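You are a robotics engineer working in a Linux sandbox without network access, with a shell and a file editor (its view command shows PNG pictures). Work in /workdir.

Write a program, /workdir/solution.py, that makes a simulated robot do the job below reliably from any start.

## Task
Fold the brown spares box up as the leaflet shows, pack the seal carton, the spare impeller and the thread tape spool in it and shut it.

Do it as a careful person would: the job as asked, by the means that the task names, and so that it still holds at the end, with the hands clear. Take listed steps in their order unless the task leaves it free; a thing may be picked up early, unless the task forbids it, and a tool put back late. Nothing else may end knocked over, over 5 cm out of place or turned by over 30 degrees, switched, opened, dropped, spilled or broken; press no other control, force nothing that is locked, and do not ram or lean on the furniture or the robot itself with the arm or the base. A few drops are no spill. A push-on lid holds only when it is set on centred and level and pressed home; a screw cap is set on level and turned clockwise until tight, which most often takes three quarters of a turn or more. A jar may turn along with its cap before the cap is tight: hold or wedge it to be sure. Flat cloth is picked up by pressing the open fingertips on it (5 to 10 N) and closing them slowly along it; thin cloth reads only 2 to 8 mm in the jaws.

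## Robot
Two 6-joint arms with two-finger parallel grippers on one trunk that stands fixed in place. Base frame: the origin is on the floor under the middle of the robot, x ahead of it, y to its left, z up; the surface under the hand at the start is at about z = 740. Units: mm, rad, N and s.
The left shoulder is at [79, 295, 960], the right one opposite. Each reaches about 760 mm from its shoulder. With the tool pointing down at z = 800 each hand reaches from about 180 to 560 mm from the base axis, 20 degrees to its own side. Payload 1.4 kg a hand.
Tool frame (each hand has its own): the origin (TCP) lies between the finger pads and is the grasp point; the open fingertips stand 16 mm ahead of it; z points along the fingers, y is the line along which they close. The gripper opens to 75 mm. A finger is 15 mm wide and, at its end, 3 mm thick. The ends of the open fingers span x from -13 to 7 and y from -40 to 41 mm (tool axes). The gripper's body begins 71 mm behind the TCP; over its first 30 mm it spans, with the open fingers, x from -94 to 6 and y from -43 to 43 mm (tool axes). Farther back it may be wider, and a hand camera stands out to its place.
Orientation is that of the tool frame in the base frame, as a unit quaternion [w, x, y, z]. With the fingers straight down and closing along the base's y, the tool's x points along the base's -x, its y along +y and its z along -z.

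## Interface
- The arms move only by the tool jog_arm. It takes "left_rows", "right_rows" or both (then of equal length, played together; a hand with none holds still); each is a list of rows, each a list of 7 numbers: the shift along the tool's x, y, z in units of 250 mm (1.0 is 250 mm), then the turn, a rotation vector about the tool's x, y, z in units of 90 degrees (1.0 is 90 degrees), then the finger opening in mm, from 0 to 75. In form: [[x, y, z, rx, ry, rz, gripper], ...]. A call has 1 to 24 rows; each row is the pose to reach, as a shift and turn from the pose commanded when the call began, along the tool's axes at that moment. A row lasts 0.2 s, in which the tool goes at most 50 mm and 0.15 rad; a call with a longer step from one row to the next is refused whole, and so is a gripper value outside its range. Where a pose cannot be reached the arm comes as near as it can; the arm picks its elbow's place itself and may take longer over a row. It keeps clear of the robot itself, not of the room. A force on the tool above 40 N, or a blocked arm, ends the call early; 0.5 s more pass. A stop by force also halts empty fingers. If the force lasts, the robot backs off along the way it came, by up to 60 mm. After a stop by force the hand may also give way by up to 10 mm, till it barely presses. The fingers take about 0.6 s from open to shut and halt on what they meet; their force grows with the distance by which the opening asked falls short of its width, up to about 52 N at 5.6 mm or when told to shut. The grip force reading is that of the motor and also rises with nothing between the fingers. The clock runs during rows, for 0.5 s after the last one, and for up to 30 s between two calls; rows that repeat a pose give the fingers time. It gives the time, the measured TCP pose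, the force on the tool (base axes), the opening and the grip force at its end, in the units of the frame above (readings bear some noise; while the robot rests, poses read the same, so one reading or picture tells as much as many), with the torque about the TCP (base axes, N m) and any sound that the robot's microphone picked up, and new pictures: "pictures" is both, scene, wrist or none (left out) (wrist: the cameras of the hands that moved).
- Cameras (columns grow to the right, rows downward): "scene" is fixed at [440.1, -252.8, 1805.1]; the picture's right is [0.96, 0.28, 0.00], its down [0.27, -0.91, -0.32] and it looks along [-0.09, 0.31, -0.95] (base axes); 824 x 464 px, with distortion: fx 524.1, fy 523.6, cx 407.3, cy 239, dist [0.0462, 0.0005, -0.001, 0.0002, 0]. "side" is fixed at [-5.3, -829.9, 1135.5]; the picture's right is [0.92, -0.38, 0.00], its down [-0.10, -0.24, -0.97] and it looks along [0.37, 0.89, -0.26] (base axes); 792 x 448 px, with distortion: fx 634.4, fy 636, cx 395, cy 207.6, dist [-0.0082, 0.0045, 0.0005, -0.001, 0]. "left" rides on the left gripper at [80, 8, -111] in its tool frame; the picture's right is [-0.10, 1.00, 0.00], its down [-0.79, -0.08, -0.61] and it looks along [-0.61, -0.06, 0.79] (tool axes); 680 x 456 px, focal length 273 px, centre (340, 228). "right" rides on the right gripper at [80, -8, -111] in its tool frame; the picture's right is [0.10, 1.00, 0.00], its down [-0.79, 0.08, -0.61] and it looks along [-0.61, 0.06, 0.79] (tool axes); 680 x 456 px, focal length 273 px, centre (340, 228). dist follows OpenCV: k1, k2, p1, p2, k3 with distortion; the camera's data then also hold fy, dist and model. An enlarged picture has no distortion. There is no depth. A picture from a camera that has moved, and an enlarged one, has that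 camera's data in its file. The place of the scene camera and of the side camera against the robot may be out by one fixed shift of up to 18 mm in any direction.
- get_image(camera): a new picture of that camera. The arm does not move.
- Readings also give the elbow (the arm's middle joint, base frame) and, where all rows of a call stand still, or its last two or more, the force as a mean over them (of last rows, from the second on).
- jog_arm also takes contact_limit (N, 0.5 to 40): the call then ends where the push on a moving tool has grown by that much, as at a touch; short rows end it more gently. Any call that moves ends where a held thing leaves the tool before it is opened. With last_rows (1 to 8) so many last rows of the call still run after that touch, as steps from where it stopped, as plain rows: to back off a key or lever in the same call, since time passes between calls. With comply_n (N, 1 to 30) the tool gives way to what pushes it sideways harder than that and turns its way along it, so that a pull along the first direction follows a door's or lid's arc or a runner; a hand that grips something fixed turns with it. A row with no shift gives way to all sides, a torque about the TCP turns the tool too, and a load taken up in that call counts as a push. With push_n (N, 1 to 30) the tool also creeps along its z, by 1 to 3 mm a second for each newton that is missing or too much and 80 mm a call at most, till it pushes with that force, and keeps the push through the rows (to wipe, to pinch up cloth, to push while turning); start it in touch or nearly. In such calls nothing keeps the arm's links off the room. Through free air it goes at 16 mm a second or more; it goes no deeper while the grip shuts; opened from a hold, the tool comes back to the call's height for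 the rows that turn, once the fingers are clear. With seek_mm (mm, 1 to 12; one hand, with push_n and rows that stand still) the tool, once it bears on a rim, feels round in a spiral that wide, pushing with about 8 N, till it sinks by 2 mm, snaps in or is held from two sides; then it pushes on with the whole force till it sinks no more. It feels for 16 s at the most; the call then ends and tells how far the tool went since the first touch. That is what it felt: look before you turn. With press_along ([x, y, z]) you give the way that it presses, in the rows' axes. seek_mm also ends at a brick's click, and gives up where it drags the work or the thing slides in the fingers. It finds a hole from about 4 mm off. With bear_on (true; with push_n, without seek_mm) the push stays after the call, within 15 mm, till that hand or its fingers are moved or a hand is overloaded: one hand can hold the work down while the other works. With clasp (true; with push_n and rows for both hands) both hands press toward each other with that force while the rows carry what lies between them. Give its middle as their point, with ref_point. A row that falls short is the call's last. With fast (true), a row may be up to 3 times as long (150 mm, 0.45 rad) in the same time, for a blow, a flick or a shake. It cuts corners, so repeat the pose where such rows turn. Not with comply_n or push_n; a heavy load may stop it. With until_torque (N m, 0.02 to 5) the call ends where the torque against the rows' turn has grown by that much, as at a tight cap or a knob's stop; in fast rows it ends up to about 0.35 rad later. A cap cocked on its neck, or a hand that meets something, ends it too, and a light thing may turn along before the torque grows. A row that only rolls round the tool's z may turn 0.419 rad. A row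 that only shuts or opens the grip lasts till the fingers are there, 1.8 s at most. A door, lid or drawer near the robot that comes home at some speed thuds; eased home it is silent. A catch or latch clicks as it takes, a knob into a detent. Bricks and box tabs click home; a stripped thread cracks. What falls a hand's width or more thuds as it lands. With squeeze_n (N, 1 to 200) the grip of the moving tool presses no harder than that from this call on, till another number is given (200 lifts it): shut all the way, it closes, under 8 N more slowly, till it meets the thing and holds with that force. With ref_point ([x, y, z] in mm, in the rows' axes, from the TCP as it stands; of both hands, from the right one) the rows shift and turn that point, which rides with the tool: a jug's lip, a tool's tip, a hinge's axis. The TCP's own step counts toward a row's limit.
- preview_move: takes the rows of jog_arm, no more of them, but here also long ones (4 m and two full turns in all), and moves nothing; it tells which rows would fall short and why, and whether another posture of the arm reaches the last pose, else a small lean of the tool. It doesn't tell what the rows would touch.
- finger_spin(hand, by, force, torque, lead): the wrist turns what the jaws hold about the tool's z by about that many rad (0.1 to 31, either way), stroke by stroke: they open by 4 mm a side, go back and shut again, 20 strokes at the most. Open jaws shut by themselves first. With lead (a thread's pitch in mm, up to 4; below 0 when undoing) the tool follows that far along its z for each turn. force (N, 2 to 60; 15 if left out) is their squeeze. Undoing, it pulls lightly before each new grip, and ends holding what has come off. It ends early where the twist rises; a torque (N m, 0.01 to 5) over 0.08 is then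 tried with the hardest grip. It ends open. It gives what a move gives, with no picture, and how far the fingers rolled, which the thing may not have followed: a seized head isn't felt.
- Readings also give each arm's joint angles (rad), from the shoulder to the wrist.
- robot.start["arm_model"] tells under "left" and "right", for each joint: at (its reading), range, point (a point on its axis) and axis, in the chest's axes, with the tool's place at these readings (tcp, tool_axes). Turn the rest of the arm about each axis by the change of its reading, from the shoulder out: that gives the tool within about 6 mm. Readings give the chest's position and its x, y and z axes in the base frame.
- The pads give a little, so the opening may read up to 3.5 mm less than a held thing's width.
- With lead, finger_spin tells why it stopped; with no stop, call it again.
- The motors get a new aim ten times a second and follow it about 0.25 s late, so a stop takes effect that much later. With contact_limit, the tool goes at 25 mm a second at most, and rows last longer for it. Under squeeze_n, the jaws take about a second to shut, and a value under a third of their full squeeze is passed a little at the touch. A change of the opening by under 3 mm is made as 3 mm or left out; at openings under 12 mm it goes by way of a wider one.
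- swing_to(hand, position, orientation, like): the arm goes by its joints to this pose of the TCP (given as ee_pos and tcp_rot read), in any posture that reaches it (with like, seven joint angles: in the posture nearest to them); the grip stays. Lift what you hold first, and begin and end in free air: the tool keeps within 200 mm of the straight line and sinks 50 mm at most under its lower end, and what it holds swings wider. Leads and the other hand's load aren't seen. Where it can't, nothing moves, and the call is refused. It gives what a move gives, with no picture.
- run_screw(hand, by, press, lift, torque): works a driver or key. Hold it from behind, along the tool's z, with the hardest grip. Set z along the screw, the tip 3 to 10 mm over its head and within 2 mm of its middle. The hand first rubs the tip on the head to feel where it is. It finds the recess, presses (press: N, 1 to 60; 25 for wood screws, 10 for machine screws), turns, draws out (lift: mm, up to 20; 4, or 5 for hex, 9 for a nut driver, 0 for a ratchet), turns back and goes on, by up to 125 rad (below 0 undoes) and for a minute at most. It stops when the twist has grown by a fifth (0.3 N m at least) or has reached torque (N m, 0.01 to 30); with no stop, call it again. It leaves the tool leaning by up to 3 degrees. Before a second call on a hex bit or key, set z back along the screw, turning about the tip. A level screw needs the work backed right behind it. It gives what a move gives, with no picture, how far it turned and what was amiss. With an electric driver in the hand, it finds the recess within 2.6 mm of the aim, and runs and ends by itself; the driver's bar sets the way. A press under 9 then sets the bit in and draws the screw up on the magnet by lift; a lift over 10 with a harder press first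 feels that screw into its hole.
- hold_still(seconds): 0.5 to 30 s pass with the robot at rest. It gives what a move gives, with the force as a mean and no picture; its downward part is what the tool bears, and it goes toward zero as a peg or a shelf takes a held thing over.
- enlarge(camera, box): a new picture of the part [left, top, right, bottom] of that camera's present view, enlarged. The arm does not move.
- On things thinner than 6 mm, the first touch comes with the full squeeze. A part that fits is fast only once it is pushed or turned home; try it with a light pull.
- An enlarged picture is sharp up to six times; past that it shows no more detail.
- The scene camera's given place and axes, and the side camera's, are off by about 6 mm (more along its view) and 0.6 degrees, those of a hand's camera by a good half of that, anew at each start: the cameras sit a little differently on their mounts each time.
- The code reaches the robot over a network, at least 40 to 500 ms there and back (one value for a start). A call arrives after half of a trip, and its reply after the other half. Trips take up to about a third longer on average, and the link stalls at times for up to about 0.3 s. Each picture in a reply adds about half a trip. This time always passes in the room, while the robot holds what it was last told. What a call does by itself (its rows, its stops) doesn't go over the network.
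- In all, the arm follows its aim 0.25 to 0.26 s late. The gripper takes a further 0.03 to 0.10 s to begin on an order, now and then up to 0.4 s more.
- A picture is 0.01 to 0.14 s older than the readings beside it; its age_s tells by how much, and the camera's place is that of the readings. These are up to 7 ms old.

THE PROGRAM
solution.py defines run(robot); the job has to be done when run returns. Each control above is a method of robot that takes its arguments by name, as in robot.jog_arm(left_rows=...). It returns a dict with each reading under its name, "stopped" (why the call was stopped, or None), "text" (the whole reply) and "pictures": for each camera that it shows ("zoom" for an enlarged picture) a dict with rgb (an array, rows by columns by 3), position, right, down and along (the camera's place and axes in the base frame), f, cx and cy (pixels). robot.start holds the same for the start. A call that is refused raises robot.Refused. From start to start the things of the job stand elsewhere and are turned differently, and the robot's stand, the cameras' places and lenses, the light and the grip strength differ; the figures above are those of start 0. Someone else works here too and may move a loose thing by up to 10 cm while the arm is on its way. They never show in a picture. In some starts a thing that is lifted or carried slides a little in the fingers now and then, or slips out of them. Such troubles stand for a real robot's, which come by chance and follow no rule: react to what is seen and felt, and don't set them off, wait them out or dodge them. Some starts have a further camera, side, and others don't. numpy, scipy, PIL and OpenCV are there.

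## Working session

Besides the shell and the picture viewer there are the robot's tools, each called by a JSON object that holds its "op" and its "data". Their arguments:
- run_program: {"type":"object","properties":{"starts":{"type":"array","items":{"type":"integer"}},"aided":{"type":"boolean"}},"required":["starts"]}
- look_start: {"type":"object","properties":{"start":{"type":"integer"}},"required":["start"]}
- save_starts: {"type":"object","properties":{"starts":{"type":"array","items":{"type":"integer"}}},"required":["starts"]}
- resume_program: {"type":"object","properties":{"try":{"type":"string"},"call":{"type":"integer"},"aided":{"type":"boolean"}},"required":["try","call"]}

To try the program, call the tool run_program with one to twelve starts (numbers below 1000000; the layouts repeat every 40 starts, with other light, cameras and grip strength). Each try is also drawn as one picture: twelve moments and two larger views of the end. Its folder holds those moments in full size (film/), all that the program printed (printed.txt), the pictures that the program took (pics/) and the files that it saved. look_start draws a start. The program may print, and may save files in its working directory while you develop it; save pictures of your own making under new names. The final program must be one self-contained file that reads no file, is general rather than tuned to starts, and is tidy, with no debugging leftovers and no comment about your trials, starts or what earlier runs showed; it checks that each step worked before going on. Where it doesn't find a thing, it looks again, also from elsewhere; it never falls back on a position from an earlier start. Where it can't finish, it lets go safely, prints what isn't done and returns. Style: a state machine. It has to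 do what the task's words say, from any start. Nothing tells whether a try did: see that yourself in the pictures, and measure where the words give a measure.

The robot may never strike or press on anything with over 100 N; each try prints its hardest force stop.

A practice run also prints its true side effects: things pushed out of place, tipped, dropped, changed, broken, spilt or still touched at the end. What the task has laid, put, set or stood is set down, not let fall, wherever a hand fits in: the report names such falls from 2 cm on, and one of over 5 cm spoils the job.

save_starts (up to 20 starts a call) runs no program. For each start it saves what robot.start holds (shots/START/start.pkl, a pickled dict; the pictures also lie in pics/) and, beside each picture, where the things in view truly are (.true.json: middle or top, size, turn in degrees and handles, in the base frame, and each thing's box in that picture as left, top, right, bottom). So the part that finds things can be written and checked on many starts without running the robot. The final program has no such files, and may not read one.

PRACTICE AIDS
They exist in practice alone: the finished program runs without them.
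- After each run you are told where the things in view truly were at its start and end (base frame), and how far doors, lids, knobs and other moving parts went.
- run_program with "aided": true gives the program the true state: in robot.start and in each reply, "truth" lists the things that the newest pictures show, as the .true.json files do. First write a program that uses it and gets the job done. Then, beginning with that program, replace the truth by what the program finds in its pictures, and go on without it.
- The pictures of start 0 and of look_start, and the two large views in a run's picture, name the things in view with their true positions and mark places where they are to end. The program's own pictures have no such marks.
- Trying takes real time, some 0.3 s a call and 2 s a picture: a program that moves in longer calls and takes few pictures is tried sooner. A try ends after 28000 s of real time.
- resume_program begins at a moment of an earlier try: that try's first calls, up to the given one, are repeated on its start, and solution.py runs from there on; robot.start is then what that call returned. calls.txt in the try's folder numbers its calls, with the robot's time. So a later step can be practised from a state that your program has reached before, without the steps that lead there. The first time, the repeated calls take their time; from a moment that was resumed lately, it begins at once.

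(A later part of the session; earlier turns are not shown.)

```bash
cd /workdir && cat core.py
```

```text
import re

import cv2
import numpy as np
from scipy.ndimage import map_coordinates
from scipy.spatial import cKDTree
from scipy.spatial.transform import Rotation

HANDS = ('left', 'right')
BENCH = 740.0
X, Y, Z = np.eye(3)
rad, deg = np.radians, np.degrees


class Trouble(Exception):
    """A step did not go as planned."""


# ---------------------------------------------------------------- geometry

def unit(v):
    return np.asarray(v, float) / np.linalg.norm(v)


def turn(axis, angle):
    """Rotation about a unit axis by an angle in radians."""
    x, y, z = axis
    c, s = np.cos(angle), np.sin(angle)
    k = 1 - c
    return np.array([[c + x * x * k, x * y * k - z * s, x * z * k + y * s],
                     [y * x * k + z * s, c + y * y * k, y * z * k - x * s],
                     [z * x * k - y * s, z * y * k + x * s, c + z * z * k]])


def exp_rot(v):
    angle = np.linalg.norm(v)
    return turn(v / angle, angle) if angle > 1e-12 else np.eye(3)


def log_rot(R):
    return cv2.Rodrigues(R)[0].ravel() if np.trace(R) < 2.999 else np.array(
        [R[2, 1] - R[1, 2], R[0, 2] - R[2, 0], R[1, 0] - R[0, 1]]) / 2


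def from_quat(q):
    return Rotation.from_quat([*q[1:], q[0]]).as_matrix()


def upright(camera_side, lean=0.0):
    """Fingers down, the hand camera toward camera_side, the hand leaning that way by lean degrees."""
    x = unit(camera_side)
    return turn(np.cross(Z, x), rad(lean)) @ np.array([x, np.cross(x, Z), -Z]).T


def fill(outline, step):
    """Points that cover a polygon and its edges."""
    P = np.array(outline, 'f4')
    grid = np.mgrid[P[:, 0].min():P[:, 0].max():step, P[:, 1].min():P[:, 1].max():step].reshape(2, -1).T
    inside = [p for p in grid if cv2.pointPolygonTest(P, (float(p[0]), float(p[1])), False) > 0]
    rim = [a + (b - a) * t for a, b in zip(P, np.roll(P, -1, 0))
           for t in np.linspace(0, 1, int(np.linalg.norm(b - a) / step) + 2)[1:]]
    return np.array(inside + rim, float)


def shell(low, high, step=10):
    """Points on the faces of a cuboid."""
    axes = [np.linspace(a, b, int((b - a) / step) + 2) for a, b in zip(low, high)]
    grid = np.stack(np.meshgrid(*axes), -1).reshape(-1, 3)
    return grid[((grid == low) | (grid == high)).any(1)]


# ---------------------------------------------------------------- the box
# Box frame: u to the right, v toward the lid, w up from the bench under the middle of the base.

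def both_halves(half):
    return half + [(-u, v) for u, v in half[::-1]]


def flipped(outline, su, sv=1):
    return [(su * u, sv * v) for u, v in outline]


SIDE = [(86.5, -63), (141.2, -63), (141.2, 63), (86.5, 63)]
EAR = [(89.5, 63), (139, 63), (139, 103), (129, 122.5), (89.5, 122.5)]
WING = [(82, 127.5), (92, 129.8), (99.2, 134.8), (110.3, 146.7), (128, 178.3), (128, 218.4), (82, 236.4)]
PANELS = {  # name: parent, a point of the crease, direction away from the crease, outline when flat
    'base': (None, None, None, both_halves([(86.5, -66.5), (86.5, 66.5)])),
    'R': ('base', (86.5, 0), (1, 0), SIDE),
    'L': ('base', (-86.5, 0), (-1, 0), flipped(SIDE, -1)),
    'RB': ('R', (115, 63), (0, 1), EAR),
    'RF': ('R', (115, -63), (0, -1), flipped(EAR, 1, -1)),
    'LB': ('L', (-115, 63), (0, 1), flipped(EAR, -1)),
    'LF': ('L', (-115, -63), (0, -1), flipped(EAR, -1, -1)),
    'F': ('base', (0, -66.5), (0, -1), both_halves([(86.5, -66.5), (86.5, -121.5)])),
    'T': ('F', (0, -121.5), (0, -1), both_halves([(84, -121.5), (82, -128.4)])),
    'I': ('T', (0, -128.4), (0, -1),
          both_halves([(82.5, -128.4), (80, -181), (66, -181), (66, -184), (29, -184), (29, -181)])),
    'B': ('base', (0, 66.5), (0, 1), both_halves([(86, 66.5), (86, 121.6)])),
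    'lid': ('B', (0, 121.6), (0, 1), both_halves([(82, 121.6), (82, 244.5)])),
    'flap': ('lid', (0, 244.5), (0, 1), both_halves([(75.8, 244.5), (64.3, 290.6)])),
    'RW': ('lid', (82, 198), (1, 0), WING),
    'LW': ('lid', (-82, 198), (-1, 0), flipped(WING, -1)),
}
NAMES = list(PANELS)
CARD = 3.0


def panel_poses(angles):
    """Rotation and shift of every panel in the box frame for crease angles in degrees."""
    poses = {'base': (np.eye(3), np.zeros(3))}
    for name in NAMES[1:]:
        parent, point, out, _ = PANELS[name]
        R = turn((out[1], -out[0], 0), rad(angles.get(name, 0)))
        point = np.array([*point, CARD / 2])
        R0, t0 = poses[parent]
        poses[name] = R0 @ R, R0 @ (point - R @ point) + t0
    return poses


def rim_samples(outline, step=5):
    """Points along an outline with their outward normals."""
    P = np.array(outline, float)
    Q = np.roll(P, -1, 0)
    sense = np.sign(np.sum(P[:, 0] * Q[:, 1] - P[:, 1] * Q[:, 0]))
    rows = []
    for a, b in zip(P, Q):
        length = np.linalg.norm(b - a)
        d = (b - a) / length
        if length > 6:
            rows += [[*(a + d * t), sense * d[1], -sense * d[0]]
                     for t in np.linspace(3, length - 3, int(length / step) + 1)]
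    return rows


def panel_map():
    """Which panel covers each millimetre of the flat blank."""
    labels = np.zeros((600, 600), 'u1')
    for i, name in enumerate(NAMES):
        cv2.fillPoly(labels, [np.round((np.array(PANELS[name][3]) + 300) * 8).astype('i4')], i + 1, shift=3)
    return labels


RIM = np.array([[i, *row] for i, name in enumerate(NAMES) for row in rim_samples(PANELS[name][3])])
FACES = {name: np.insert(fill(PANELS[name][3], 5), 2, CARD / 2, axis=1) for name in NAMES}
LABELS = panel_map()


def panel_points(angles, names=NAMES):
    return np.vstack([FACES[name] @ R.T + t for name, (R, t) in panel_poses(angles).items() if name in names])


def first_hit(poses, eye, rays):
    """Index of the first panel that each ray meets, or -1; all in the box frame."""
    depth, which = np.full(len(rays), np.inf), np.full(len(rays), -1)
    for i, (R, t) in enumerate(poses.values()):
        e, d = R.T @ (eye - t), rays @ R
        ends = np.clip((np.array([[0], [CARD]]) - e[2]) / (d[:, 2] + 1e-12), 0, 6)
        s = np.linspace(*ends, 7)
        cell = np.clip(e[:2] + s[..., None] * d[:, :2] + 300.5, 0, 599).astype(int)
        s = np.where((LABELS[cell[..., 1], cell[..., 0]] == i + 1) & (ends[0] != ends[1]), s, np.inf).min(0)
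        which[s < depth], depth = i, np.minimum(s, depth)
    return which


# ---------------------------------------------------------------- the arms

TIP = 16.0                                                    # the fingertips ahead of the TCP
STIFFNESS = np.array([80, 80, 80, 10, 10, 10.])               # N m / rad
FRICTION = np.array([4.3, 10.4, 7.9, 7.4, 7, 6.7]) * 1e-3     # rad that a moving joint trails
BACKLASH = np.array([2.5, 0.8, 0, 0, 0, 0]) * 1e-3            # rad that a link trails its motor
FLEX = np.array([1.2, 1.8, 0.8, 4, 4, 4]) * 1e-3              # rad / N m between motor and link
JOINTS = [0, 1, 3, 4, 5, 6]
LINKS = (34, 36, 30, 38)                                      # radii of the links from the wrist to the upper arm
KEPT_CLEAR = (34, 46, 54, 60)                                 # and what the robot keeps clear round them

FINGER = fill([(6, 16), (-5, 16), (-47, -27), (-67, -39), (-95, -47), (-95, -54), (6, -54)], 6)
FINGER_THICKNESS = np.interp(-FINGER[:, 1], [-16, 10, 53], [2, 7, 23])
HAND_BODY = np.vstack([
    shell([-95, -42, -85], [8, 42, -54], 14), shell([75, -22, -133], [103, 22, -103], 14),
    shell([-20, -8, -128], [75, 8, -114], 16),
    [(-43 + 30 * np.cos(a), 30 * np.sin(a), z) for a in np.arange(0, 6.2, .52) for z in range(-150, -84, 16)]])
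BALL = np.array([[np.sqrt(1 - z * z) * np.cos(2.4 * i), np.sqrt(1 - z * z) * np.sin(2.4 * i), z]
                 for i, z in enumerate(np.linspace(-.96, .96, 24))])


def other(hand):
    return HANDS[hand == 'left']


def hand_points(gap):
    """The hand's surface in the tool frame."""
    fingers = [np.c_[FINGER[:, 0], side * (gap / 2 + k * FINGER_THICKNESS), FINGER[:, 1]]
               for side in (-1, 1) for k in (0, 1)]
    return np.vstack(fingers + [HAND_BODY])


def trunk_distance(points):
    """How far points lie from the robot's trunk and its shelf."""
    x, z = points[..., 0], points[..., 2]
    return np.minimum(np.hypot(np.maximum(x - 150, 0), np.maximum(np.abs(z - 842) - 23, 0)), np.where(z < 820, x - 70, 99))


class Chain:
    """Kinematics of one arm."""

    def __init__(self, start, hand):
        model, chest = start['arm_model'][hand], np.array(start['chest position'])
        self.q0 = np.array(model['at'])[JOINTS]
        self.low, self.high = np.array(model['range'])[JOINTS].T
        self.points = np.array(model['point'])[JOINTS] + chest
        self.axes = [unit(a) for a in np.array(model['axis'])[JOINTS]]
        self.p0 = np.array(model['tcp']) + chest
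        self.R0 = Rotation.from_matrix(np.array(model['tool_axes']).T).as_matrix()
        p, _, points, axes = self.links(np.array([0, 0, 0, 0, np.pi / 2, 0]))      # the arm stretched straight up
        self.foot, self.sign = points[0], np.sign(axes[0, 2])
        self.shoulder, self.upper, self.fore = np.diff(points[:4, 2] + 1j * points[:4, 0])
        self.wrist_length = points[4, 2] - points[3, 2]
        self.hand_length = np.array([p[0] - points[5, 0], 0, p[2] + TIP - points[4, 2]])

    def links(self, q):
        """The TCP's place and orientation, and the joints' places and axes."""
        R, t, points, axes = np.eye(3), np.zeros(3), [], []
        for point, axis, angle in zip(self.points, self.axes, q - self.q0):
            points.append(R @ point + t)
            axes.append(R @ axis)
            R = R @ turn(axis, angle)
            t = points[-1] - R @ point
        return R @ self.p0 + t, R @ self.R0, np.array(points), np.array(axes)

    def tip(self, q):
        p, R = self.links(q)[:2]
        return p + TIP * R[:, 2], R

    def inverse(self, tip, R, offsets=0):
        """Joint angles that put the fingertips there, and how far they stay from their limits; takes stacks, too."""
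        x, z = R[..., 0], R[..., 2]
        wrist = tip - R @ self.hand_length - self.foot
        heading = np.arctan2(wrist[..., 1], wrist[..., 0])
        ahead = np.stack([np.cos(heading), np.sin(heading), 0 * heading], -1)
        normal = np.cross(Z, ahead)
        pitch = np.arctan2((z * ahead).sum(-1), z[..., 2]) % (2 * np.pi)
        fifth = np.cross(normal, z)
        roll = np.arctan2((x * np.cross(z, fifth)).sum(-1), (x * fifth).sum(-1))
        end = wrist[..., 2] + 1j * (wrist * ahead).sum(-1) - self.shoulder - self.wrist_length * np.exp(1j * pitch)
        upper, fore = abs(self.upper), abs(self.fore)
        cosine = (abs(end) ** 2 - upper ** 2 - fore ** 2) / (2 * upper * fore)
        elbow = np.arccos(np.clip(cosine, -1, 1)) - np.angle(self.fore / self.upper)
        lift = np.angle(end / (self.upper + self.fore * np.exp(1j * elbow)))
        side = np.arcsin(np.clip((z * normal).sum(-1), -1, 1))
        q = np.stack([self.sign * heading, lift, elbow, pitch - lift - elbow,
                      np.pi / 2 - self.sign * side, self.sign * roll], -1)
        room = np.minimum(q - offsets - self.low, self.high - q + offsets) * [1.5, 1.5, 1.5, 1.5, 1.5, 2.5]
        return q, np.minimum(room.min(-1), 2 * (0.995 - abs(cosine)))

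    def solve(self, tip, R, margin=0.0):
        q, room = self.inverse(tip, R)
        return q if room > margin else None

    def torques(self, q, force, at):
        """Joint torques of gravity, and those that make the point `at` push with `force`."""
        p, R, points, axes = self.links(q)
        centres = np.vstack([(points[1:5] + points[2:6]) / 2, p + R @ [-30, 0, -100]])
        weights = 9.81 * np.array([1.4, 1.0, .45, .4, .9])
        gravity = [0] + [-np.cross(axes[j], weights[j - 1:] @ (centres[j - 1:] - points[j]))[2] for j in range(1, 6)]
        return np.array(gravity) / 1000, np.cross(axes, at - points) @ force / 1000

    def surface(self, q, gap, radii=LINKS[:3]):
        """Points on the hand and on the links behind it."""
        p, R, points, _ = self.links(q)
        out = [hand_points(gap) @ R.T + p]
        for a, b, radius in zip(points[::-1], points[-2::-1], radii):
            out += [a + (b - a) * t + radius * BALL for t in np.linspace(0, 1, int(np.linalg.norm(b - a) / 30) + 2)]
        return np.vstack(out)


class Arm:
    """What one arm was last told and what it reads."""

    def __init__(self, start, hand):
        self.hand, self.chain = hand, Chain(start, hand)
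        self.sense = np.zeros(6)        # the way in which each joint last moved
        self.read(start)
        self.rest()

    def read(self, reply):
        self.q = np.array(reply[self.hand + '_joint angles'])[JOINTS]
        self.pose = np.array(reply[self.hand + '_ee_pos']), from_quat(reply[self.hand + '_tcp_rot'])
        self.gap = reply[self.hand + '_finger_gap']
        self.squeeze = reply[self.hand + '_gripper_force']
        self.felt = np.array(reply[self.hand + '_wrist_force'])
        self.moment = np.array(reply[self.hand + '_moment'])

    def rest(self):
        """The command is the pose that was read, as at the start and after a stop."""
        self.command, self.grip = self.pose, self.gap
        self.aim, self.force = None, np.zeros(3)

    def bend(self, q, force, at):
        """What the links turn beyond their motors, and what the motors give way to the force."""
        gravity, load = self.chain.torques(q, force, at)
        return FLEX * (gravity - [0, 8, -5, -1, 0, 0] - load) - BACKLASH * self.sense, load / STIFFNESS


# ---------------------------------------------------------------- pictures

class View:
    """One picture with its camera's data."""

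    def __init__(self, picture, camera):
        self.camera, self.rgb = camera, picture['rgb']
        axes = np.array([picture['right'], picture['down'], picture['along']], float)
        self.axes, self.place = Rotation.from_matrix(axes).as_matrix(), np.array(picture['position'], float)
        self.focal = np.array([picture['f'], picture.get('fy', picture['f'])])
        self.centre = np.array([picture['cx'], picture['cy']]) - 0.5
        self.lens = picture.get('dist')
        smooth = cv2.GaussianBlur(self.rgb.astype('f4'), (0, 0), 0.8)
        self.brown = smooth[..., 0] - smooth[..., 2]
        tint = np.log(smooth + 6)
        self.red, self.light, self.blue = tint[..., 0] - tint[..., 1], tint[..., 1], tint[..., 2] - tint[..., 1]
        self.card = np.where(self.red < .45, np.clip((self.red - self.blue - .26) / .08, -1, 1), -1)
        self.hidden = np.zeros(self.rgb.shape[:2], 'u1')

    def pixels(self, points, place, axes):
        d = (points - place) @ axes.T
        ab = d[..., :2] / np.maximum(d[..., 2:], 1)
        if self.lens is not None:
            k, r2, a, b = self.lens, (ab ** 2).sum(-1, keepdims=True), ab[..., :1], ab[..., 1:]
            ab = ab * (1 + k[0] * r2 + k[1] * r2 * r2) + np.concatenate(
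                [2 * k[2] * a * b + k[3] * (r2 + 2 * a * a), k[2] * (r2 + 2 * b * b) + 2 * k[3] * a * b], -1)
        return ab * self.focal + self.centre
< truncated lines 331-453 >
..., J = measure(x), None
        for i in entries:
            moved = x.copy()
            step = 1e-3 * np.sqrt(self.P[i, i]) + 1e-7
            moved[i] += step
            J = np.zeros((len(base), len(x))) if J is None else J
            J[:, i] = (measure(moved) - base) / step
        return base, J

    def posterior(self, J, weights, P):
        return np.linalg.solve(np.eye(len(P)) + P @ (J.T * weights) @ J, P)

    def update(self, measure, seen, noise, entries, gate=4):
        """Takes in a measurement unless it is too unlikely."""
        base, J = self.jacobian(measure, self.x, entries)
        error = seen - base
        if error @ np.linalg.solve(J @ self.P @ J.T + noise ** 2 * np.eye(len(error)), error) > gate ** 2:
            return False
        self.P = self.posterior(J, noise ** -2, self.P)
        self.x = self.x + self.P @ J.T @ error / noise ** 2
        return True

    def see_fingers(self, view):
        """The open fingertips show how the camera sits on the hand."""
        index = self.MOUNT[view.camera]

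        def measure(x):
            return view.pixels(self.APEXES, view.mount + x[index][:3], view.mount_axes @ exp_rot(x[index][3:]).T).ravel()

        seen = [view.finger_apex(near) for near in measure(self.x).reshape(2, 2)]
        return all(s is not None for s in seen) and self.update(
            measure, np.ravel(seen), 0.8, range(index.start, index.stop))

    def rim_pixels(self, view, x, panel, points):
        Rb, tb = self.box(x)
        poses = list(panel_poses(self.angles(x)).values())
        R, t = np.array([p[0] for p in poses])[panel], np.array([p[1] for p in poses])[panel]
        return view.pixels((np.einsum('nij,nj->ni', R, points) + t) @ Rb.T + tb, *self.camera(view, x))

    def silhouette(self, view, x):
        """Rim points at which the card should stand against something else, with their picture normals."""
        (Rb, tb), (place, axes), poses = self.box(x), self.camera(view, x), panel_poses(self.angles(x))
        eye, panel = Rb.T @ (place - tb), RIM[:, 0].astype(int)
        R, t = (np.array([p[k] for p in poses.values()])[panel] for k in (0, 1))
        out, up = np.einsum('nij,nj->ni', R[:, :, :2], RIM[:, 3:]), R[:, :, 2]
        rays = np.einsum('nij,nj->ni', R[:, :, :2], RIM[:, 1:3]) + t + up * CARD / 2 - eye
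        face = np.where((rays * out).sum(1) * (rays * up).sum(1) < 0, 1, -1)[:, None]
        points, rays = np.c_[RIM[:, 1:3], (1 + face) * CARD / 2], rays + face * up * CARD / 2
        across, depth = np.cross(rays, np.cross(out, up)), rays @ Rb.T @ axes[2]
        across *= (np.sign((across * (out + face * up)).sum(1)) * np.maximum(depth / view.focal[0], .6)
                   / (np.linalg.norm(across, axis=1) + 1e-9))[:, None]
        pixels, beside = (view.pixels((eye + r) @ Rb.T + tb, place, axes) for r in (rays, rays + across))
        along = view.pixels((eye + rays + np.cross(out, up)) @ Rb.T + tb, place, axes) - pixels
        normals = along[:, ::-1] * [1, -1] / (np.linalg.norm(along, axis=1, keepdims=True) + 1e-9)
        normals *= np.sign((normals * (beside - pixels)).sum(1))[:, None]
        keep = (depth > 30) & (np.linalg.norm(along, axis=1) * depth > .3 * view.focal[0]) & (pixels > 6).all(1) & (pixels < np.array(view.hidden.shape[::-1]) - 7).all(1)
        keep[keep] = view.hidden[tuple(pixels[keep].astype(int).T[::-1])] == 0
        for k, wanted in ((-2, panel), (2.5, -1), (5, -1)):
            keep[keep] = first_hit(poses, eye, (rays + k * across)[keep]) == np.broadcast_to(wanted, keep.shape)[keep]
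        return panel[keep], points[keep], pixels[keep], normals[keep]

    def see_box(self, view):
        """Fits the card's outline to a picture; gives the share of the outline that was found."""
        parts = [self.MOUNT[view.camera], self.BOX]
        if view.camera in HANDS:
            parts += [self.OFFSET[view.camera], self.PLAY[view.camera]]
        entries = [i for s in parts for i in range(s.start, s.stop)] + list(self.CREASE.values())
        x, widest, loose = self.x, None, self.P + np.diag(self.SLACK ** 2)
        for reach in (40, 25, 14, 8, 5, 3, 3):
            panel, points, pixels, normals = self.silhouette(view, x)
            if len(panel) < 15:
                return 0
            J = self.jacobian(lambda y: (self.rim_pixels(view, y, panel, points) * normals).sum(1), x, entries)[1]
            widest = widest or max(8, 3 * np.sqrt(np.percentile((J @ loose * J).sum(1), 90)))
            reach = int(min(reach, widest))
            shift, sharp = view.seek(pixels, normals, reach)
            found = sharp > max(5, .3 * np.percentile(sharp, 70))
            noise, seen, guess = max(reach / 5, .6), shift + J @ (x - self.x), x - self.x
            for width in (4, 2, 1, 1, 1):
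                weights = found / (1 + ((seen - J @ guess) / (noise * width)) ** 2) ** 2 / (6 * noise ** 2)
                guess = self.posterior(J, weights, loose) @ J.T @ (weights * seen)
            x = self.x + guess
        good = found & (np.abs(seen - J @ guess) < 2)
        view.fit = panel, pixels, good
        if good.sum() < 25 or good.mean() < .68:
            return 0
        P = self.posterior(J, weights, self.P + np.diag((self.SLACK / 12) ** 2))
        self.x, self.P = self.x + P @ J.T @ (weights * seen), (P + P.T) / 2
        return good.mean()

    def find_box(self, view, shift, angle):
        """Searches a picture for the box within a shift and an angle of where it was, then fits its outline."""
        (Rb, tb), (place, axes), poses = self.box(), self.camera(view), panel_poses(self.angles())
        eye, ground = Rb.T @ (place - tb), np.insert(np.moveaxis(np.mgrid[-220:221:11., -260:361:11.], 0, -1), 2, 0, -1)
        covered = (first_hit(poses, eye, ground.reshape(-1, 3) - eye) >= 0).reshape(ground.shape[:2])
        outside = ground[(cv2.dilate(covered.astype('u1'), np.ones((3, 3))) > 0) & ~covered]
        inside = panel_points(self.angles())
        best, _ = view.match(view.card, inside[::len(inside) // 170], outside, self.x[self.BOX], (shift, shift, rad(angle)), (14, 3), place, axes)
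        before = self.x.copy(), self.P.copy()
        self.renew(self.BOX, best, [8, 8, rad(2.5)])
        found = self.see_box(view)
        if not found:
            self.x, self.P = before
        return found


# ---------------------------------------------------------------- moving and looking

class Rig:
    """Both arms, moved in true coordinates, and the cameras."""

    def __init__(self, robot):
        self.robot, self.belief = robot, Belief()
        self.arms = {hand: Arm(robot.start, hand) for hand in HANDS}
        self.reply = robot.start
        self.obstacles = {}

    def take(self, reply):
        self.reply = reply
        for arm in self.arms.values():
            arm.read(reply)

    def joints(self, hand):
        """The true joint angles."""
        arm = self.arms[hand]
        return arm.q + self.belief.offsets(hand) + arm.bend(arm.q, arm.force, arm.pose[0])[0]

    def tip(self, hand):
        return self.arms[hand].chain.tip(self.joints(hand))

    def aim(self, hand):
        """The true joint angles that the arm was last sent to."""
        arm = self.arms[hand]
        return self.joints(hand) if arm.aim is None else arm.aim + self.belief.offsets(hand)

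    def view(self, picture, camera):
        view = View(picture, camera)
        if camera in HANDS:
            arm = self.arms[camera]
            view.chain, view.q = arm.chain, self.joints(camera) - self.belief.offsets(camera)
            view.mount, view.mount_axes = arm.pose[1].T @ (view.place - arm.pose[0]), view.axes @ arm.pose[1]
            eye = view.mount + self.belief.x[Belief.MOUNT[camera]][:3], view.mount_axes
            finger = np.array([(6, 0, 16), (6, 3, 16), (-5, 0, 16), (-47, 0, -27), (-95, 0, -47), (8, 11, -15),
                               (9, 26, -53), (9, 0, -58), (-95, 26, -54), (9, 24, -66)]) + arm.gap / 2 * Y
            for points in (finger, finger * [1, -1, 1], shell([-95, -45, -100], [10, 45, -54], 200)):
                view.hide_hull(points, *eye)
        for hand, arm in self.arms.items():
            if hand != camera:
                view.hide(arm.chain.surface(self.joints(hand), arm.gap, LINKS), *self.belief.camera(view), 14)
        return view

    def look(self, hand):
        """Updates the belief from a hand's camera."""
        view = self.view(self.robot.get_image(camera=hand)['pictures'][hand], hand)
        if self.arms[hand].gap > 74:
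            self.belief.see_fingers(view)
        self.belief.renew(Belief.PLAY[hand], 0, [.002, .003, .003, .004, .004, .004])
        self.last_view = view
        return self.belief.see_box(view) or self.belief.find_box(view, 112, 38)

    def overview(self):
        return self.view(self.robot.get_image(camera='scene')['pictures']['scene'], 'scene')

    def row(self, hand, q, grip, force, at):
        """The command that brings the links to q while the point `at` pushes with `force`."""
        arm = self.arms[hand]
        aim = q - self.belief.offsets(hand)
        if arm.aim is not None:
            arm.sense = np.clip(arm.sense + (aim - arm.aim) / .003, -1, 1)
        arm.aim, arm.force, arm.grip = aim, force, grip
        beyond, give = arm.bend(q, force, at)
        return (*arm.chain.links(aim - beyond + give + FRICTION * arm.sense)[:2], grip)

    def line(self, hand, tip=None, R=None, grip=None, force=None, step=20, rows=1, point=(0, 0, 0)):
        """Rows along a straight line; what is left out stays. `point` is the one that pushes, from the tips in the tool's axes."""
        arm, q = self.arms[hand], self.aim(hand)
        (tip0, R0), grip0, force0 = arm.chain.tip(q), arm.grip, arm.force
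        shift = np.zeros(3) if tip is None else tip - tip0
        spin = np.zeros(3) if R is None else log_rot(R @ R0.T)
        more = np.zeros(3) if force is None else force - force0
        wider = 0 if grip is None else grip - grip0
        count = int(np.ceil(max(rows, np.linalg.norm(shift) / step, np.linalg.norm(spin) / .09, np.linalg.norm(more) / 4)))
        out = []
        for s in np.arange(1, count + 1) / count:
            t, Rs = tip0 + s * shift, exp_rot(s * spin) @ R0
            q = arm.chain.solve(t, Rs)
            if q is None:
                raise Trouble(f'the {hand} hand cannot reach {t.round()}')
            out.append(self.row(hand, q, grip0 + s * wider, force0 + s * more, t + Rs @ point))
        return out

    def play(self, hand, rows, **options):
        """Sends rows to an arm, in steps and calls that are not too long."""
        arm, steps = self.arms[hand], []
        for (p0, R0, *_), (p, R, grip) in zip([arm.command] + rows, rows):
            spin = log_rot(R @ R0.T)
            count = int(max(np.linalg.norm(p - p0) / 45, np.linalg.norm(spin) / .135)) + 1
            steps += [(p0 + s * (p - p0), exp_rot(s * spin) @ R0, grip) for s in np.arange(1, count + 1) / count]
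        while steps:
            (p0, R0), part = arm.command, steps[:24]
            self.take(self.robot.jog_arm(**options, **{hand + '_rows': [
                [*map(float, R0.T @ (p - p0) / 250), *map(float, log_rot(R0.T @ R) / rad(90)), float(np.clip(grip, 0, 75))]
                for p, R, grip in part]}))
            arm.command, steps = part[-1][:2], steps[24:]
            stop = self.reply['stopped'] or ('out of reach' if 'out of reach' in self.reply['text'] else '')
            if 'left the tool' in stop:     # card that shifts between the fingers ends a call, too
                row = re.search(r'row (\d+)', stop)
                arm.command = arm.pose
                return self.play(hand, part[min(int(row.group(1)) if row else 24, len(part) - 1):] + steps, **options)
            if stop:
                arm.rest()
                raise Trouble(f'a move was stopped: {stop}' + ' / ' + self.reply['text'][:300])

    def move(self, hand, *legs, **options):
        """Plays straight legs, each a dict of line()'s arguments."""
        self.play(hand, [row for leg in legs for row in self.line(hand, **leg)], **options)

    def surroundings(self, hand):
        """Trees of all that a hand has to keep clear of: the things, and the other arm."""
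        arm, (R, t) = self.arms[other(hand)], self.belief.box()
        return (cKDTree(np.vstack([panel_points(self.belief.angles()) @ R.T + t, *self.obstacles.values()])),
                cKDTree(arm.chain.surface(self.aim(other(hand)), arm.gap, KEPT_CLEAR)))

    def clearance(self, hand, q, gap, trees, bench=True):
        points, wider = (self.arms[hand].chain.surface(q, gap, radii) for radii in (LINKS[:3], KEPT_CLEAR))
        room = [tree.query(p, distance_upper_bound=40)[0].min() for tree, p in zip(trees, (points, wider))]
        return min(*room, trunk_distance(points).min(), points[:, 2].min() - BENCH if bench else 40, 40)

    def travel(self, hand, tip, R, grip):
        """Takes a hand through free air to a pose."""
        arm = self.arms[hand]
        start, goal = self.aim(hand), arm.chain.solve(tip, R)
        if goal is None:
            raise Trouble(f'the {hand} hand cannot reach {tip.round()}')
        trees, gap = self.surroundings(hand), max(grip, arm.grip)
        ends = [(arm.chain.tip(q)[0], self.clearance(hand, q, gap, trees)) for q in (start, goal)]

        def steps(a, b, size):
            return np.linspace(a, b, int(np.abs(b - a).max() / size) + 2)[1:]

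        def free(a, b, margin):
            for q in steps(a, b, .05):
                here = arm.chain.tip(q)[0]
                wanted = min([margin] + [room - 2 + margin / 150 * np.linalg.norm(here - end) for end, room in ends])
                if self.clearance(hand, q, gap, trees) < wanted:
                    return False
            return True

        def raised(q, by):
            t, Rq = arm.chain.tip(q)
            for way in (Z, unit(Z - Rq[:, 2]), -Rq[:, 2]):
                up = arm.chain.solve(t + by * way, Rq)
                if up is not None:
                    return up
            return q - by / 400 * np.array([0, 1, 0, 0, 0, 0])

        routes = [[]] + [[raised(start, a), raised(goal, b)] for a, b in ((40, 40), (90, 40), (40, 90), (100, 100), (170, 170))]
        random = np.random.default_rng(0)
        routes += [[r[0], raised((r[0] + r[1]) / 2, 60) + random.normal(0, .25, 6), r[1]] for r in routes[1:] * 8]
        for margin, via in [(25, via) for via in routes[:14]] + [(margin, via) for margin in (16, 9) for via in routes]:
            route = [start] + [np.clip(q, arm.chain.low + .03, arm.chain.high - .03) for q in via] + [goal]
            if all(free(a, b, margin) for a, b in zip(route, route[1:])):
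                path = [q for a, b in zip(route, route[1:]) for q in steps(a, b, .055)]
                return self.play(hand, [self.row(hand, q, grip, np.zeros(3), tip) for q in path + [goal]], squeeze_n=200)
        raise Trouble(f'the {hand} hand finds no free way to {tip.round()}')
```

```bash
cd /workdir && sed -n 328,456p core.py
```

```text
            ab = ab * (1 + k[0] * r2 + k[1] * r2 * r2) + np.concatenate(
                [2 * k[2] * a * b + k[3] * (r2 + 2 * a * a), k[2] * (r2 + 2 * b * b) + 2 * k[3] * a * b], -1)
        return ab * self.focal + self.centre

    def hide(self, points, place, axes, radius):
        """Marks what balls about these points cover."""
        depth = (points - place) @ axes[2]
        near = depth > 20
        for (u, v), d in zip(self.pixels(points[near], place, axes).clip(-9e3, 9e3), depth[near]):
            cv2.circle(self.hidden, (int(u), int(v)), int(self.focal[0] * radius / d) + 2, 1, -1)

    def hide_hull(self, points, place, axes):
        hull = cv2.convexHull(self.pixels(points, place, axes).clip(-3e3, 3e3).astype('i4'))
        cv2.fillConvexPoly(self.hidden, hull, 1)
        cv2.polylines(self.hidden, [hull], True, 1, 12)

    def on_plane(self, pixels, height, place, axes):
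        """Where the rays through these pixels meet a level plane."""
        ab = (np.asarray(pixels, float) - self.centre) / self.focal
        if self.lens is not None:
            ab = ab / (1 + self.lens[0] * (ab ** 2).sum(-1, keepdims=True) / (1 + 2 * self.lens[0] * (ab ** 2).sum(-1, keepdims=True)))
        rays = ab @ axes[:2] + axes[2]
        return place + rays * (height - place[2]) / np.minimum(rays[..., 2:], -1e-3)

    def match(self, evidence, inside, outside, near, reach, steps, place, axes):
        """The place (x, y, yaw) within reach of `near` at which points inside and outside a thing best suit a picture of evidence."""
        evidence = np.pad(np.where(self.hidden, 0, evidence), 1)
        points, signs = np.vstack([inside, outside]), np.r_[np.ones(len(inside)), -np.ones(len(outside))]
        for step in steps:
            shifts = np.stack(np.meshgrid(*[np.arange(-r, r + 1, step) for r in reach[:2]], 0), -1).reshape(-1, 1, 3) + [*near[:2], BENCH]
            yaws, scores = near[2] + np.arange(-reach[2], reach[2] + 1e-3, step / 150), []
            for yaw in yaws:
                u, v = np.clip(self.pixels(points @ turn(Z, yaw).T + shifts, place, axes) + 1.5, 0, np.array(evidence.shape[::-1]) - 1).astype(int).T
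                scores.append(signs @ evidence[v, u] / len(signs))
            i, j = np.unravel_index(np.argmax(scores), np.shape(scores))
            near, reach = np.array([*shifts[j, 0, :2], yaws[i]]), (step, step, step / 150)
        return near, scores[i][j]

    def seek(self, pixels, normals, reach):
        """How far along each normal the card ends, and how sharply."""
        steps = np.arange(-reach - 2, reach + 3)
        where = (pixels[:, None] + steps[None, :, None] * normals[:, None]).transpose(2, 0, 1)[::-1]
        along = (normals * [1, -1]).T[:, :, None]
        brown = np.mean([map_coordinates(self.brown, where + k * along, order=1, mode='nearest') for k in (-4, -2, 0, 2, 4)], 0)
        fall = brown[:, :-2] - brown[:, 2:]
        fall[map_coordinates(self.hidden, where, order=0, mode='nearest')[:, 1:-1] > 0] = 0
        steps = steps[1:-1]
        best = (fall * np.exp(-.35 * (steps / reach) ** 2))[:, 1:-1].argmax(1) + 1
        a, b, c = (fall[np.arange(len(fall)), best + k] for k in (-1, 0, 1))
        return steps[best] + np.clip(.5 * (a - c) / np.minimum(a - 2 * b + c, -1e-6), -.5, .5), b

    def finger_apex(self, near):
        """The end of the dark finger that is expected at this pixel, or None."""
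        x, y = int(near[0]) - 25, int(near[1]) - 20
        patch = cv2.GaussianBlur(self.rgb[y:y + 60, x:x + 50].astype('f4'), (0, 0), .6)
        patch = cv2.resize(patch, None, fx=4, fy=4, interpolation=cv2.INTER_CUBIC).max(2)
        dark, bright = np.percentile(patch[-40:], 15), np.percentile(patch[:60], 30)
        mask = cv2.morphologyEx((patch < (dark + bright) / 2).astype('u1'), cv2.MORPH_OPEN, np.ones((7, 7)))
        count, labels, stats, _ = cv2.connectedComponentsWithStats(mask)
        if count < 2 or bright < 1.5 * dark:
            return None
        rows, columns = np.nonzero(labels == 1 + np.argmax(stats[1:, 4]))
        top = rows.min()
        if top < 6:
            return None
        return np.array([x + (columns[rows < top + 8].mean() + .5) / 4 - 1, y + (top + .5) / 4 - 1])


class Belief:
    """A Kalman filter for the joints' offsets, the cameras' mounts, the box's place and its creases' angles."""

    OFFSET = {'left': slice(0, 6), 'right': slice(6, 12)}
    PLAY = {'left': slice(12, 18), 'right': slice(18, 24)}
    MOUNT = {'left': slice(24, 30), 'right': slice(30, 36), 'scene': slice(36, 42)}
    BOX = slice(42, 45)
    CREASE = {name: 45 + i for i, name in enumerate(NAMES[1:])}
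    SLACK = np.r_[[.008] * 12, [0] * 12, [1.5, 1.5, 1.5, .004, .004, .004] * 3, 4, 4, .015, [2] * 14]    # for doubt in the model
    APEXES = np.array([[5.7, -39.55, 16.5], [5.7, 39.55, 16.5]])

    def __init__(self):
        offsets, mount = rad([1.2, 1.2, 1.2, 2.2, 2, 2.2]), [3, 3, 4.5, .007, .007, .007]
        self.x = np.zeros(59)
        self.P = np.diag(np.r_[offsets, offsets, [1e-4] * 12, mount, mount, [12, 12, 14, .011, .011, .011],
                               [300, 300, 3], [.1] * 14] ** 2)

    def renew(self, index, value, spread):
        """Forgets what was known about some entries."""
        self.x[index] = value
        self.P[index, :] = 0
        self.P[:, index] = 0
        index = np.arange(len(self.x))[index]
        self.P[index, index] = np.square(spread)

    def expect(self, spread=8, **angles):
        for name, angle in angles.items():
            self.renew(self.CREASE[name], angle, spread)

    def box_nudged(self, shift=6, angle=2):
        self.P[self.BOX, self.BOX] += np.diag([shift, shift, rad(angle)]) ** 2

    def offsets(self, hand, x=None):
        x = self.x if x is None else x
        return x[self.OFFSET[hand]] + x[self.PLAY[hand]]

    def box(self, x=None):
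        bx, by, yaw = (self.x if x is None else x)[self.BOX]
        return turn(Z, yaw), np.array([bx, by, BENCH])

    def angles(self, x=None):
        x = self.x if x is None else x
        return {name: x[i] for name, i in self.CREASE.items()}

    def spread(self, name):
        return np.sqrt(self.P[self.CREASE[name], self.CREASE[name]])

    def camera(self, view, x=None):
        """The true place and axes of a view's camera."""
        x = self.x if x is None else x
        mount = x[self.MOUNT[view.camera]]
        if view.camera == 'scene':
            return view.place + mount[:3], view.axes @ exp_rot(mount[3:]).T
        p, R = view.chain.links(view.q + self.offsets(view.camera, x))[:2]
        return p + R @ (view.mount + mount[:3]), view.mount_axes @ (R @ exp_rot(mount[3:])).T

    def jacobian(self, measure, x, entries):
        base, J = measure(x), None
        for i in entries:
            moved = x.copy()
            step = 1e-3 * np.sqrt(self.P[i, i]) + 1e-7
```

```bash
cd /workdir && sed -n 1,320p job.py
```

```text
from itertools import compress, islice, product
from scipy.ndimage import distance_transform_edt
from scipy.sparse import csr_matrix
from scipy.sparse.csgraph import dijkstra
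from core import *
from sv import *

# ---------------------------------------------------------------- ways of laying a hand on the box
# A pose is the place of the fingertips and the tool's axes, in the box frame.

FLAT_WIDTH = {'L': 54.7, 'R': 54.7, 'F': 55, 'I': 52.6, 'flap': 46.1, 'LW': 46, 'RW': 46}


def sin(angle):
    return np.sin(rad(angle))


def cos(angle):
    return np.cos(rad(angle))


def heading(angle):
    return np.array([cos(angle), sin(angle), 0])


def between(a, b, step):
    """Values from after a up to b, no more than step apart."""
    return np.linspace(a, b, int(abs(b - a) / step) + 2)[1:]


def springs_back_to(angle):
    """Where a crease comes to rest after it was held at this angle."""
    return 0.635 * angle - 6


class Way:
    """One way to do a step: its cost, its telling poses with their finger openings, and the panels it touches."""

    cost, touches, rests = 0, (), ('base',)

    def keys(self):
        raise NotImplementedError


class Across(Way):
    """The jaws across the crease of a panel that lies flat: x runs outward from the crease, w up."""

    def __init__(self, name, side, lean, along=0):
        _, point, out, _ = PANELS[name]
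        self.name, self.width, self.out = name, FLAT_WIDTH[name], np.array([*out, 0.])
        self.axis = np.cross(self.out, Z)
        self.origin = np.array([*point, 6 * abs(sin(lean))]) + along * self.axis
        self.R = upright(side * self.axis, lean)
        self.outer = np.sign(self.R[:, 1] @ self.out)
        self.cost, self.touches, self.rests = 0.3 * abs(lean), (name,), ('base', name)
        self.label = (name, side, lean, along)

    def pose(self, x, w, tilt, y=0):
        """The point that lies y outward of the middle between the tips is at (x, w); the hand tilts inward."""
        R = turn(self.axis, rad(tilt)) @ self.R
        return self.origin + x * self.out + w * Z - y * self.outer * R[:, 1], R

    def polar(self, radius, angle):
        """The shut fingers lie along the panel."""
        return self.pose(radius * cos(angle), CARD / 2 + radius * sin(angle), angle - 90)


class Pinch(Across):
    """The inner finger holds the crease down while the outer one takes the edge up."""

    TILT = 42

    def keys(self):
        return [(self.pose(20, 30, -4), 75), (self.pose(20, 0, -4), 75), (self.pose(0, 3, Pinch.TILT, -26), 52),
                (self.pose(5, 45, 5, -37), 75)]


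class Swing(Across):
    """The fingers take the lifted edge by its faces and turn it past upright."""

    TILT, FULL, PART = -25, 149, 104

    def __init__(self, name, side, lean, top):
        super().__init__(name, side, lean)
        self.top, self.cost = top, self.cost + (self.FULL - top) / 2
        self.label += (top,)

    def viewing(self):
        return self.pose(-25, 85, 15)

    def keys(self):
        return [(self.pose(self.width + 14, 40, self.TILT, 16), 32), (self.pose(self.width - 8, 6, self.TILT, 16), 32),
                *[(self.polar(self.width - 14, angle), 3) for angle in between(90, self.top, 35)],
                (self.polar(self.width + 15, 80), 40), (self.viewing(), 75)]


class Stand(Swing):
    """A pinch and then a swing."""

    def keys(self):
        return Pinch.keys(self) + super().keys()


class Grasp(Way):
    """The fingers take a standing side, or one of its ears, by its faces from above."""

    GAP = 36

    def __init__(self, name, angles, flip, lean):
        self.name, self.angles, self.touches, self.cost = name, angles, (name, name[0]), 0.3 * abs(lean)
        up = np.array([1. if name[0] == 'R' else -1., 0, 0])
        self.point = 123 * up + {'': 0, 'B': 103, 'F': -103}[name[1:]] * Y + CARD / 2 * Z
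        self.R = turn(Z, rad(lean)) @ np.array([flip * Y, np.cross(-up, flip * Y), -up]).T
        self.label = (name, flip, lean)

    def pose(self, back=0, **angles):
        R, t = panel_poses({**self.angles, **angles})[self.name]
        return R @ (self.point - back * self.R[:, 2]) + t, R @ self.R

    def keys(self):
        return [(self.pose(40), self.GAP), (self.pose(), self.GAP)]


class EarTurn(Grasp):
    """The jaws come down already turned a little; shutting them brings the ear there."""

    SIDE, FIRST, TOP = 87, 22, 148

    def at(self, angle, back=0):
        return self.pose(back, **{self.name[0]: self.SIDE, self.name: angle})

    def start(self):
        return min(self.angles[self.name] + self.FIRST, max(self.angles[self.name], 45))

    def first(self, back=0):
        return self.pose(back, **{self.name: self.start()})

    def keys(self):
        return [(self.first(40), 62), (self.first(), 62), (self.at(80), 3), (self.at(self.TOP), 3), (self.at(80, 40), 24)]


class Hold(Way):
    """Both fingertips press the blank on the bench."""

    GAP = 70

    def __init__(self, panel, v, direction, lean):
        self.tip = np.array([0, v, CARD + 6 * abs(sin(lean))])
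        self.R, self.cost, self.rests = upright(heading(direction), lean), 0.15 * abs(lean), ('base', panel)
        self.label = (panel, v, direction, lean)

    def pose(self, up=0):
        return self.tip + up * Z, self.R

    def keys(self):
        return [(self.pose(30), self.GAP), (self.pose(), self.GAP)]


def holds(*spots):
    return [Hold(*spot, direction, lean) for spot in spots for direction in range(0, 360, 30) for lean in (-15, 0, 20, 36)]


class Roll(Across):
    """The inner finger pushes the front wall up and its inner wall over; then the outer one backs the wall."""

    PALM = np.array([-94, 0, -87])      # its end, from the fingertips

    def __init__(self, side):
        super().__init__('F', side, -22, 55 * side)
        self.touches, self.rests = ('F', 'T', 'I'), ('base', 'F', 'I')

    # the wall's angle, that of both top creases together, the hand's tilt, the opening, the push inward and downward
    RISE = np.array([(0, 22, -28, 0, 0, 0), (15, 38, -28, 0, 1.5, -1), (35, 45, -25, 0, 2, -.5), (60, 45, -20, 30, 2, .5),
                     (85, 48, -15, 60, 2, 2), (90, 70, -10, 62, 1, 4), (90, 95, -4, 56, 0, 5)])
    TUCK = np.array([(90, 95, -4, 56, 0, 5), (90, 115, 0, 49, 0, 4), (90, 135, 0, 40, 0, 3), (90, 155, 0, 28, 0, 1), (90, 175, 0, 14, 0, 0)])

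    def at(self, wall, bend, tilt, gap, off=0):
        """The inner fingertip on the inner wall, near its edge."""
        def ray(angle):
            return np.array([cos(angle), sin(angle)])
        slope = wall + bend
        edge = 55 * ray(wall) + 6.9 * ray(wall + bend / 5) + 52.6 * ray(slope) + 1.5 * ray(slope - 90) + [0, 1.5]
        back = min(11, edge[1] - 6) * ray(max(slope, 102 + tilt)) if slope < 180 else 11 * ray(slope)
        return self.pose(*(edge - back + [off, 0]), tilt, -gap / 2 - 1.5 * (slope < 180)), gap

    def keys(self):
        return [self.at(0, 45, -28, 0, 25)] + [self.at(*k[:4]) for k in (*self.RISE, self.TUCK[-1])] + [(self.pose(-3.5, 80, 0), 40)]


def place_frames(places):
    """Rotations and shifts of box frames from rows of x, y and yaw."""
    c, s, zero = np.cos(places[:, 2]), np.sin(places[:, 2]), np.zeros(len(places))
    return np.stack([c, -s, zero, s, c, zero, zero, zero, zero + 1], -1).reshape(-1, 3, 3), np.c_[places[:, :2], zero + BENCH]


def outline_of(points, step=None):
    """The points that stand out when seen from above; with a step, the outermost one of each strip."""
    if step is None:
        return points[cv2.convexHull(points[:, :2].astype('f4'), returnPoints=False).ravel()]
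    strips = [(points[points[:, 1 - k] // step == strip], k) for k in (0, 1) for strip in np.unique(points[:, 1 - k] // step)]
    return np.array([strip[end(strip[:, k])] for strip, k in strips for end in (np.argmin, np.argmax)])


# ---------------------------------------------------------------- where to do a step

class Planner:
    """Finds a hand and a way for a step, a place for the box at which there is one, and a route to that place."""

    AXES = np.arange(220, 680, 20), np.arange(-380, 400, 20), rad(np.arange(0, 360, 10))
    CORNER, VOXEL, VOXELS = np.array([-100, -800, BENCH]), 8, (140, 200, 48)
    LEVER = np.array([1, 1, 170])       # a turn of one radian counts as so many millimetres

    def __init__(self, rig):
        self.rig, self.belief = rig, rig.belief
        self.edge = 150
        self.rest = {hand: (np.array([250, y, 960.]), upright(-X)) for hand, y in zip(HANDS, (480, -480))}
        self.resting = {hand: arm.chain.surface(arm.chain.solve(*self.rest[hand]), 75, KEPT_CLEAR) for hand, arm in rig.arms.items()}
        self.field = self.things = None

    def voxels(self, points):
        return tuple(np.moveaxis(np.clip((points - self.CORNER) / self.VOXEL + .5, 0, np.array(self.VOXELS) - 1).astype(int), -1, 0))

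    def map_room(self):
        """Maps how far each point lies from the robot's trunk and from the things on the bench."""
        empty, self.things = np.ones(self.VOXELS, bool), cKDTree(np.vstack([self.CORNER, *self.rig.obstacles.values()]))
        empty[self.voxels(self.things.data)] = False
        points = np.moveaxis(np.indices(self.VOXELS), 0, -1) * self.VOXEL + self.CORNER
        self.field = np.minimum(distance_transform_edt(empty) * self.VOXEL, trunk_distance(points))

    def room(self, points, places):
        """How far points that go with the box stay from all else."""
        R, t = place_frames(places)
        return self.field[self.voxels(points @ R.transpose(0, 2, 1) + t[:, None])].min(1)

    def on_bench(self, places, names):
        R, t = place_frames(places)
        return (R[:, 0, :2] @ np.vstack([PANELS[name][3] for name in names]).T + t[:, :1]).min(1) > self.edge - 5

    def free(self, places):
        """How much room the box has at these places; none where it would not lie safely on the bench."""
        points = panel_points(self.belief.angles())
        points = np.vstack([points[::60], outline_of(points), outline_of(points[points[:, 2] < 12], 20)])
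        return np.where(self.on_bench(places + [25, 0, 0], ('base', 'B')), self.room(points, places), -1)

    def clear_of_box(self, ways):
        """Those ways in which the hand keeps off the panels that it is not to touch."""
        angles, trees, kept = self.belief.angles(), {}, []
        for way in ways:
            if way.touches not in trees:
                points = panel_points(angles, [name for name in NAMES if name not in way.touches])
                trees[way.touches] = cKDTree(np.vstack([points[points[:, 2] > 12], [0, 0, 1e4]]))
            poses, way.gaps = zip(*way.keys())
            way.tips, way.turns = map(np.array, zip(*poses))
            hands = np.array([(hand_points(gap) - TIP * Z) @ R.T + tip for (tip, R), gap in zip(poses, way.gaps)])
            way.points = hands.reshape(-1, 3)
            room = trees[way.touches].query(way.points, distance_upper_bound=20)[0].min()
            if room > 6 and hands[:, -len(HAND_BODY):, 2].min() > 10:
                way.penalty = way.cost + 20 - min(room, 20)
                way.outline = np.vstack([outline_of(way.points[way.points[:, 2] < top]) for top in (way.points[:, 2].min() + 25, 125, 999)
                                         if top > way.points[:, 2].min()])
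                kept.append(way)
        return kept

    def pair(self, ways, holding):
        """Notes for each way which holds leave it room."""
        for way in ways:
            tree = cKDTree(way.points)
            way.holds = np.array([tree.query(hold.points[::3], distance_upper_bound=30)[0].min() > 22 for hold in holding], bool)

    def joints(self, hand, way, places):
        R, t = place_frames(places)
        q, slack = self.rig.arms[hand].chain.inverse(way.tips @ R.transpose(0, 2, 1) + t[:, None], R[:, None] @ way.turns,
                                                     self.belief.offsets(hand))
        return q, slack.min(1)

    def reaches(self, hand, ways, places, wanted):
        """For each way and place, whether the hand gets there."""
        good = np.zeros((len(ways), len(places)), bool)
        for row, way in zip(good, ways):
            left = np.flatnonzero(self.on_bench(places - [100 * wanted, 0, 0], way.rests))
            left = left[self.joints(hand, way, places[left])[1] > wanted]
            row[left] = self.room(way.outline, places[left]) > 8 + 70 * wanted
        return good

    def ranked(self, hand, ways, place, avoid, wanted):
        """The ways that this hand can take at a place, the best first, each with its worth and the arm's joints."""
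        trees = self.things, cKDTree(avoid)
        tried = [(way, *self.joints(hand, way, place)) for way, good in zip(ways, self.reaches(hand, ways, place, wanted)) if good[0]]
        for way, q, slack in sorted(tried, key=lambda entry: entry[0].penalty - min(100 * entry[2][0], 30))[:20]:
            room = min(self.rig.clearance(hand, k, gap, trees, False) for k, gap in zip(q[0], way.gaps))
            if room > 8 + 70 * wanted:
                yield min(100 * slack[0], 30) - way.penalty + min(room - 30, 0), way, q[0]

    def at(self, place, ways, holding, wanted):
        """The working hand, its way and the other hand's hold; or None."""
        place, choices = np.atleast_2d(place), []
        for hand in HANDS:
            for worth, way, q in islice(self.ranked(hand, ways, place, self.resting[other(hand)], wanted), 3):
                if not holding:
                    choices.append((worth, hand, way, None))
                    continue
                swept = np.vstack([self.rig.arms[hand].chain.surface(k, gap, KEPT_CLEAR) for k, gap in zip(q, way.gaps)])
                holds_left = list(compress(holding, way.holds))
                choices += [(min(worth, other_worth), hand, way, hold) for other_worth, hold, _ in
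                            islice(self.ranked(other(hand), holds_left, place, swept, wanted), 3)]
        return max(choices, key=lambda choice: choice[0])[1:] if choices else None

    def change(self, start, goal):
        change = goal - start
        change[..., 2] = (change[..., 2] + np.pi) % (2 * np.pi) - np.pi
        return change

    def standing_sides(self):
        return [name for name in 'LR' if self.belief.angles()[name] > 48]

    def routes(self):
        """The cost of sliding the box to each place of a grid, and each place's forerunner. Only a standing side turns it."""
        here, turns = self.belief.x[Belief.BOX], (-1, 0, 1) if self.standing_sides() else (0,)
        self.grid = np.stack(np.meshgrid(*self.AXES, indexing='ij'), -1).reshape(-1, 3) + [0, 0, here[2]]
        room, shape = self.free(self.grid), [len(axis) for axis in self.AXES]
```

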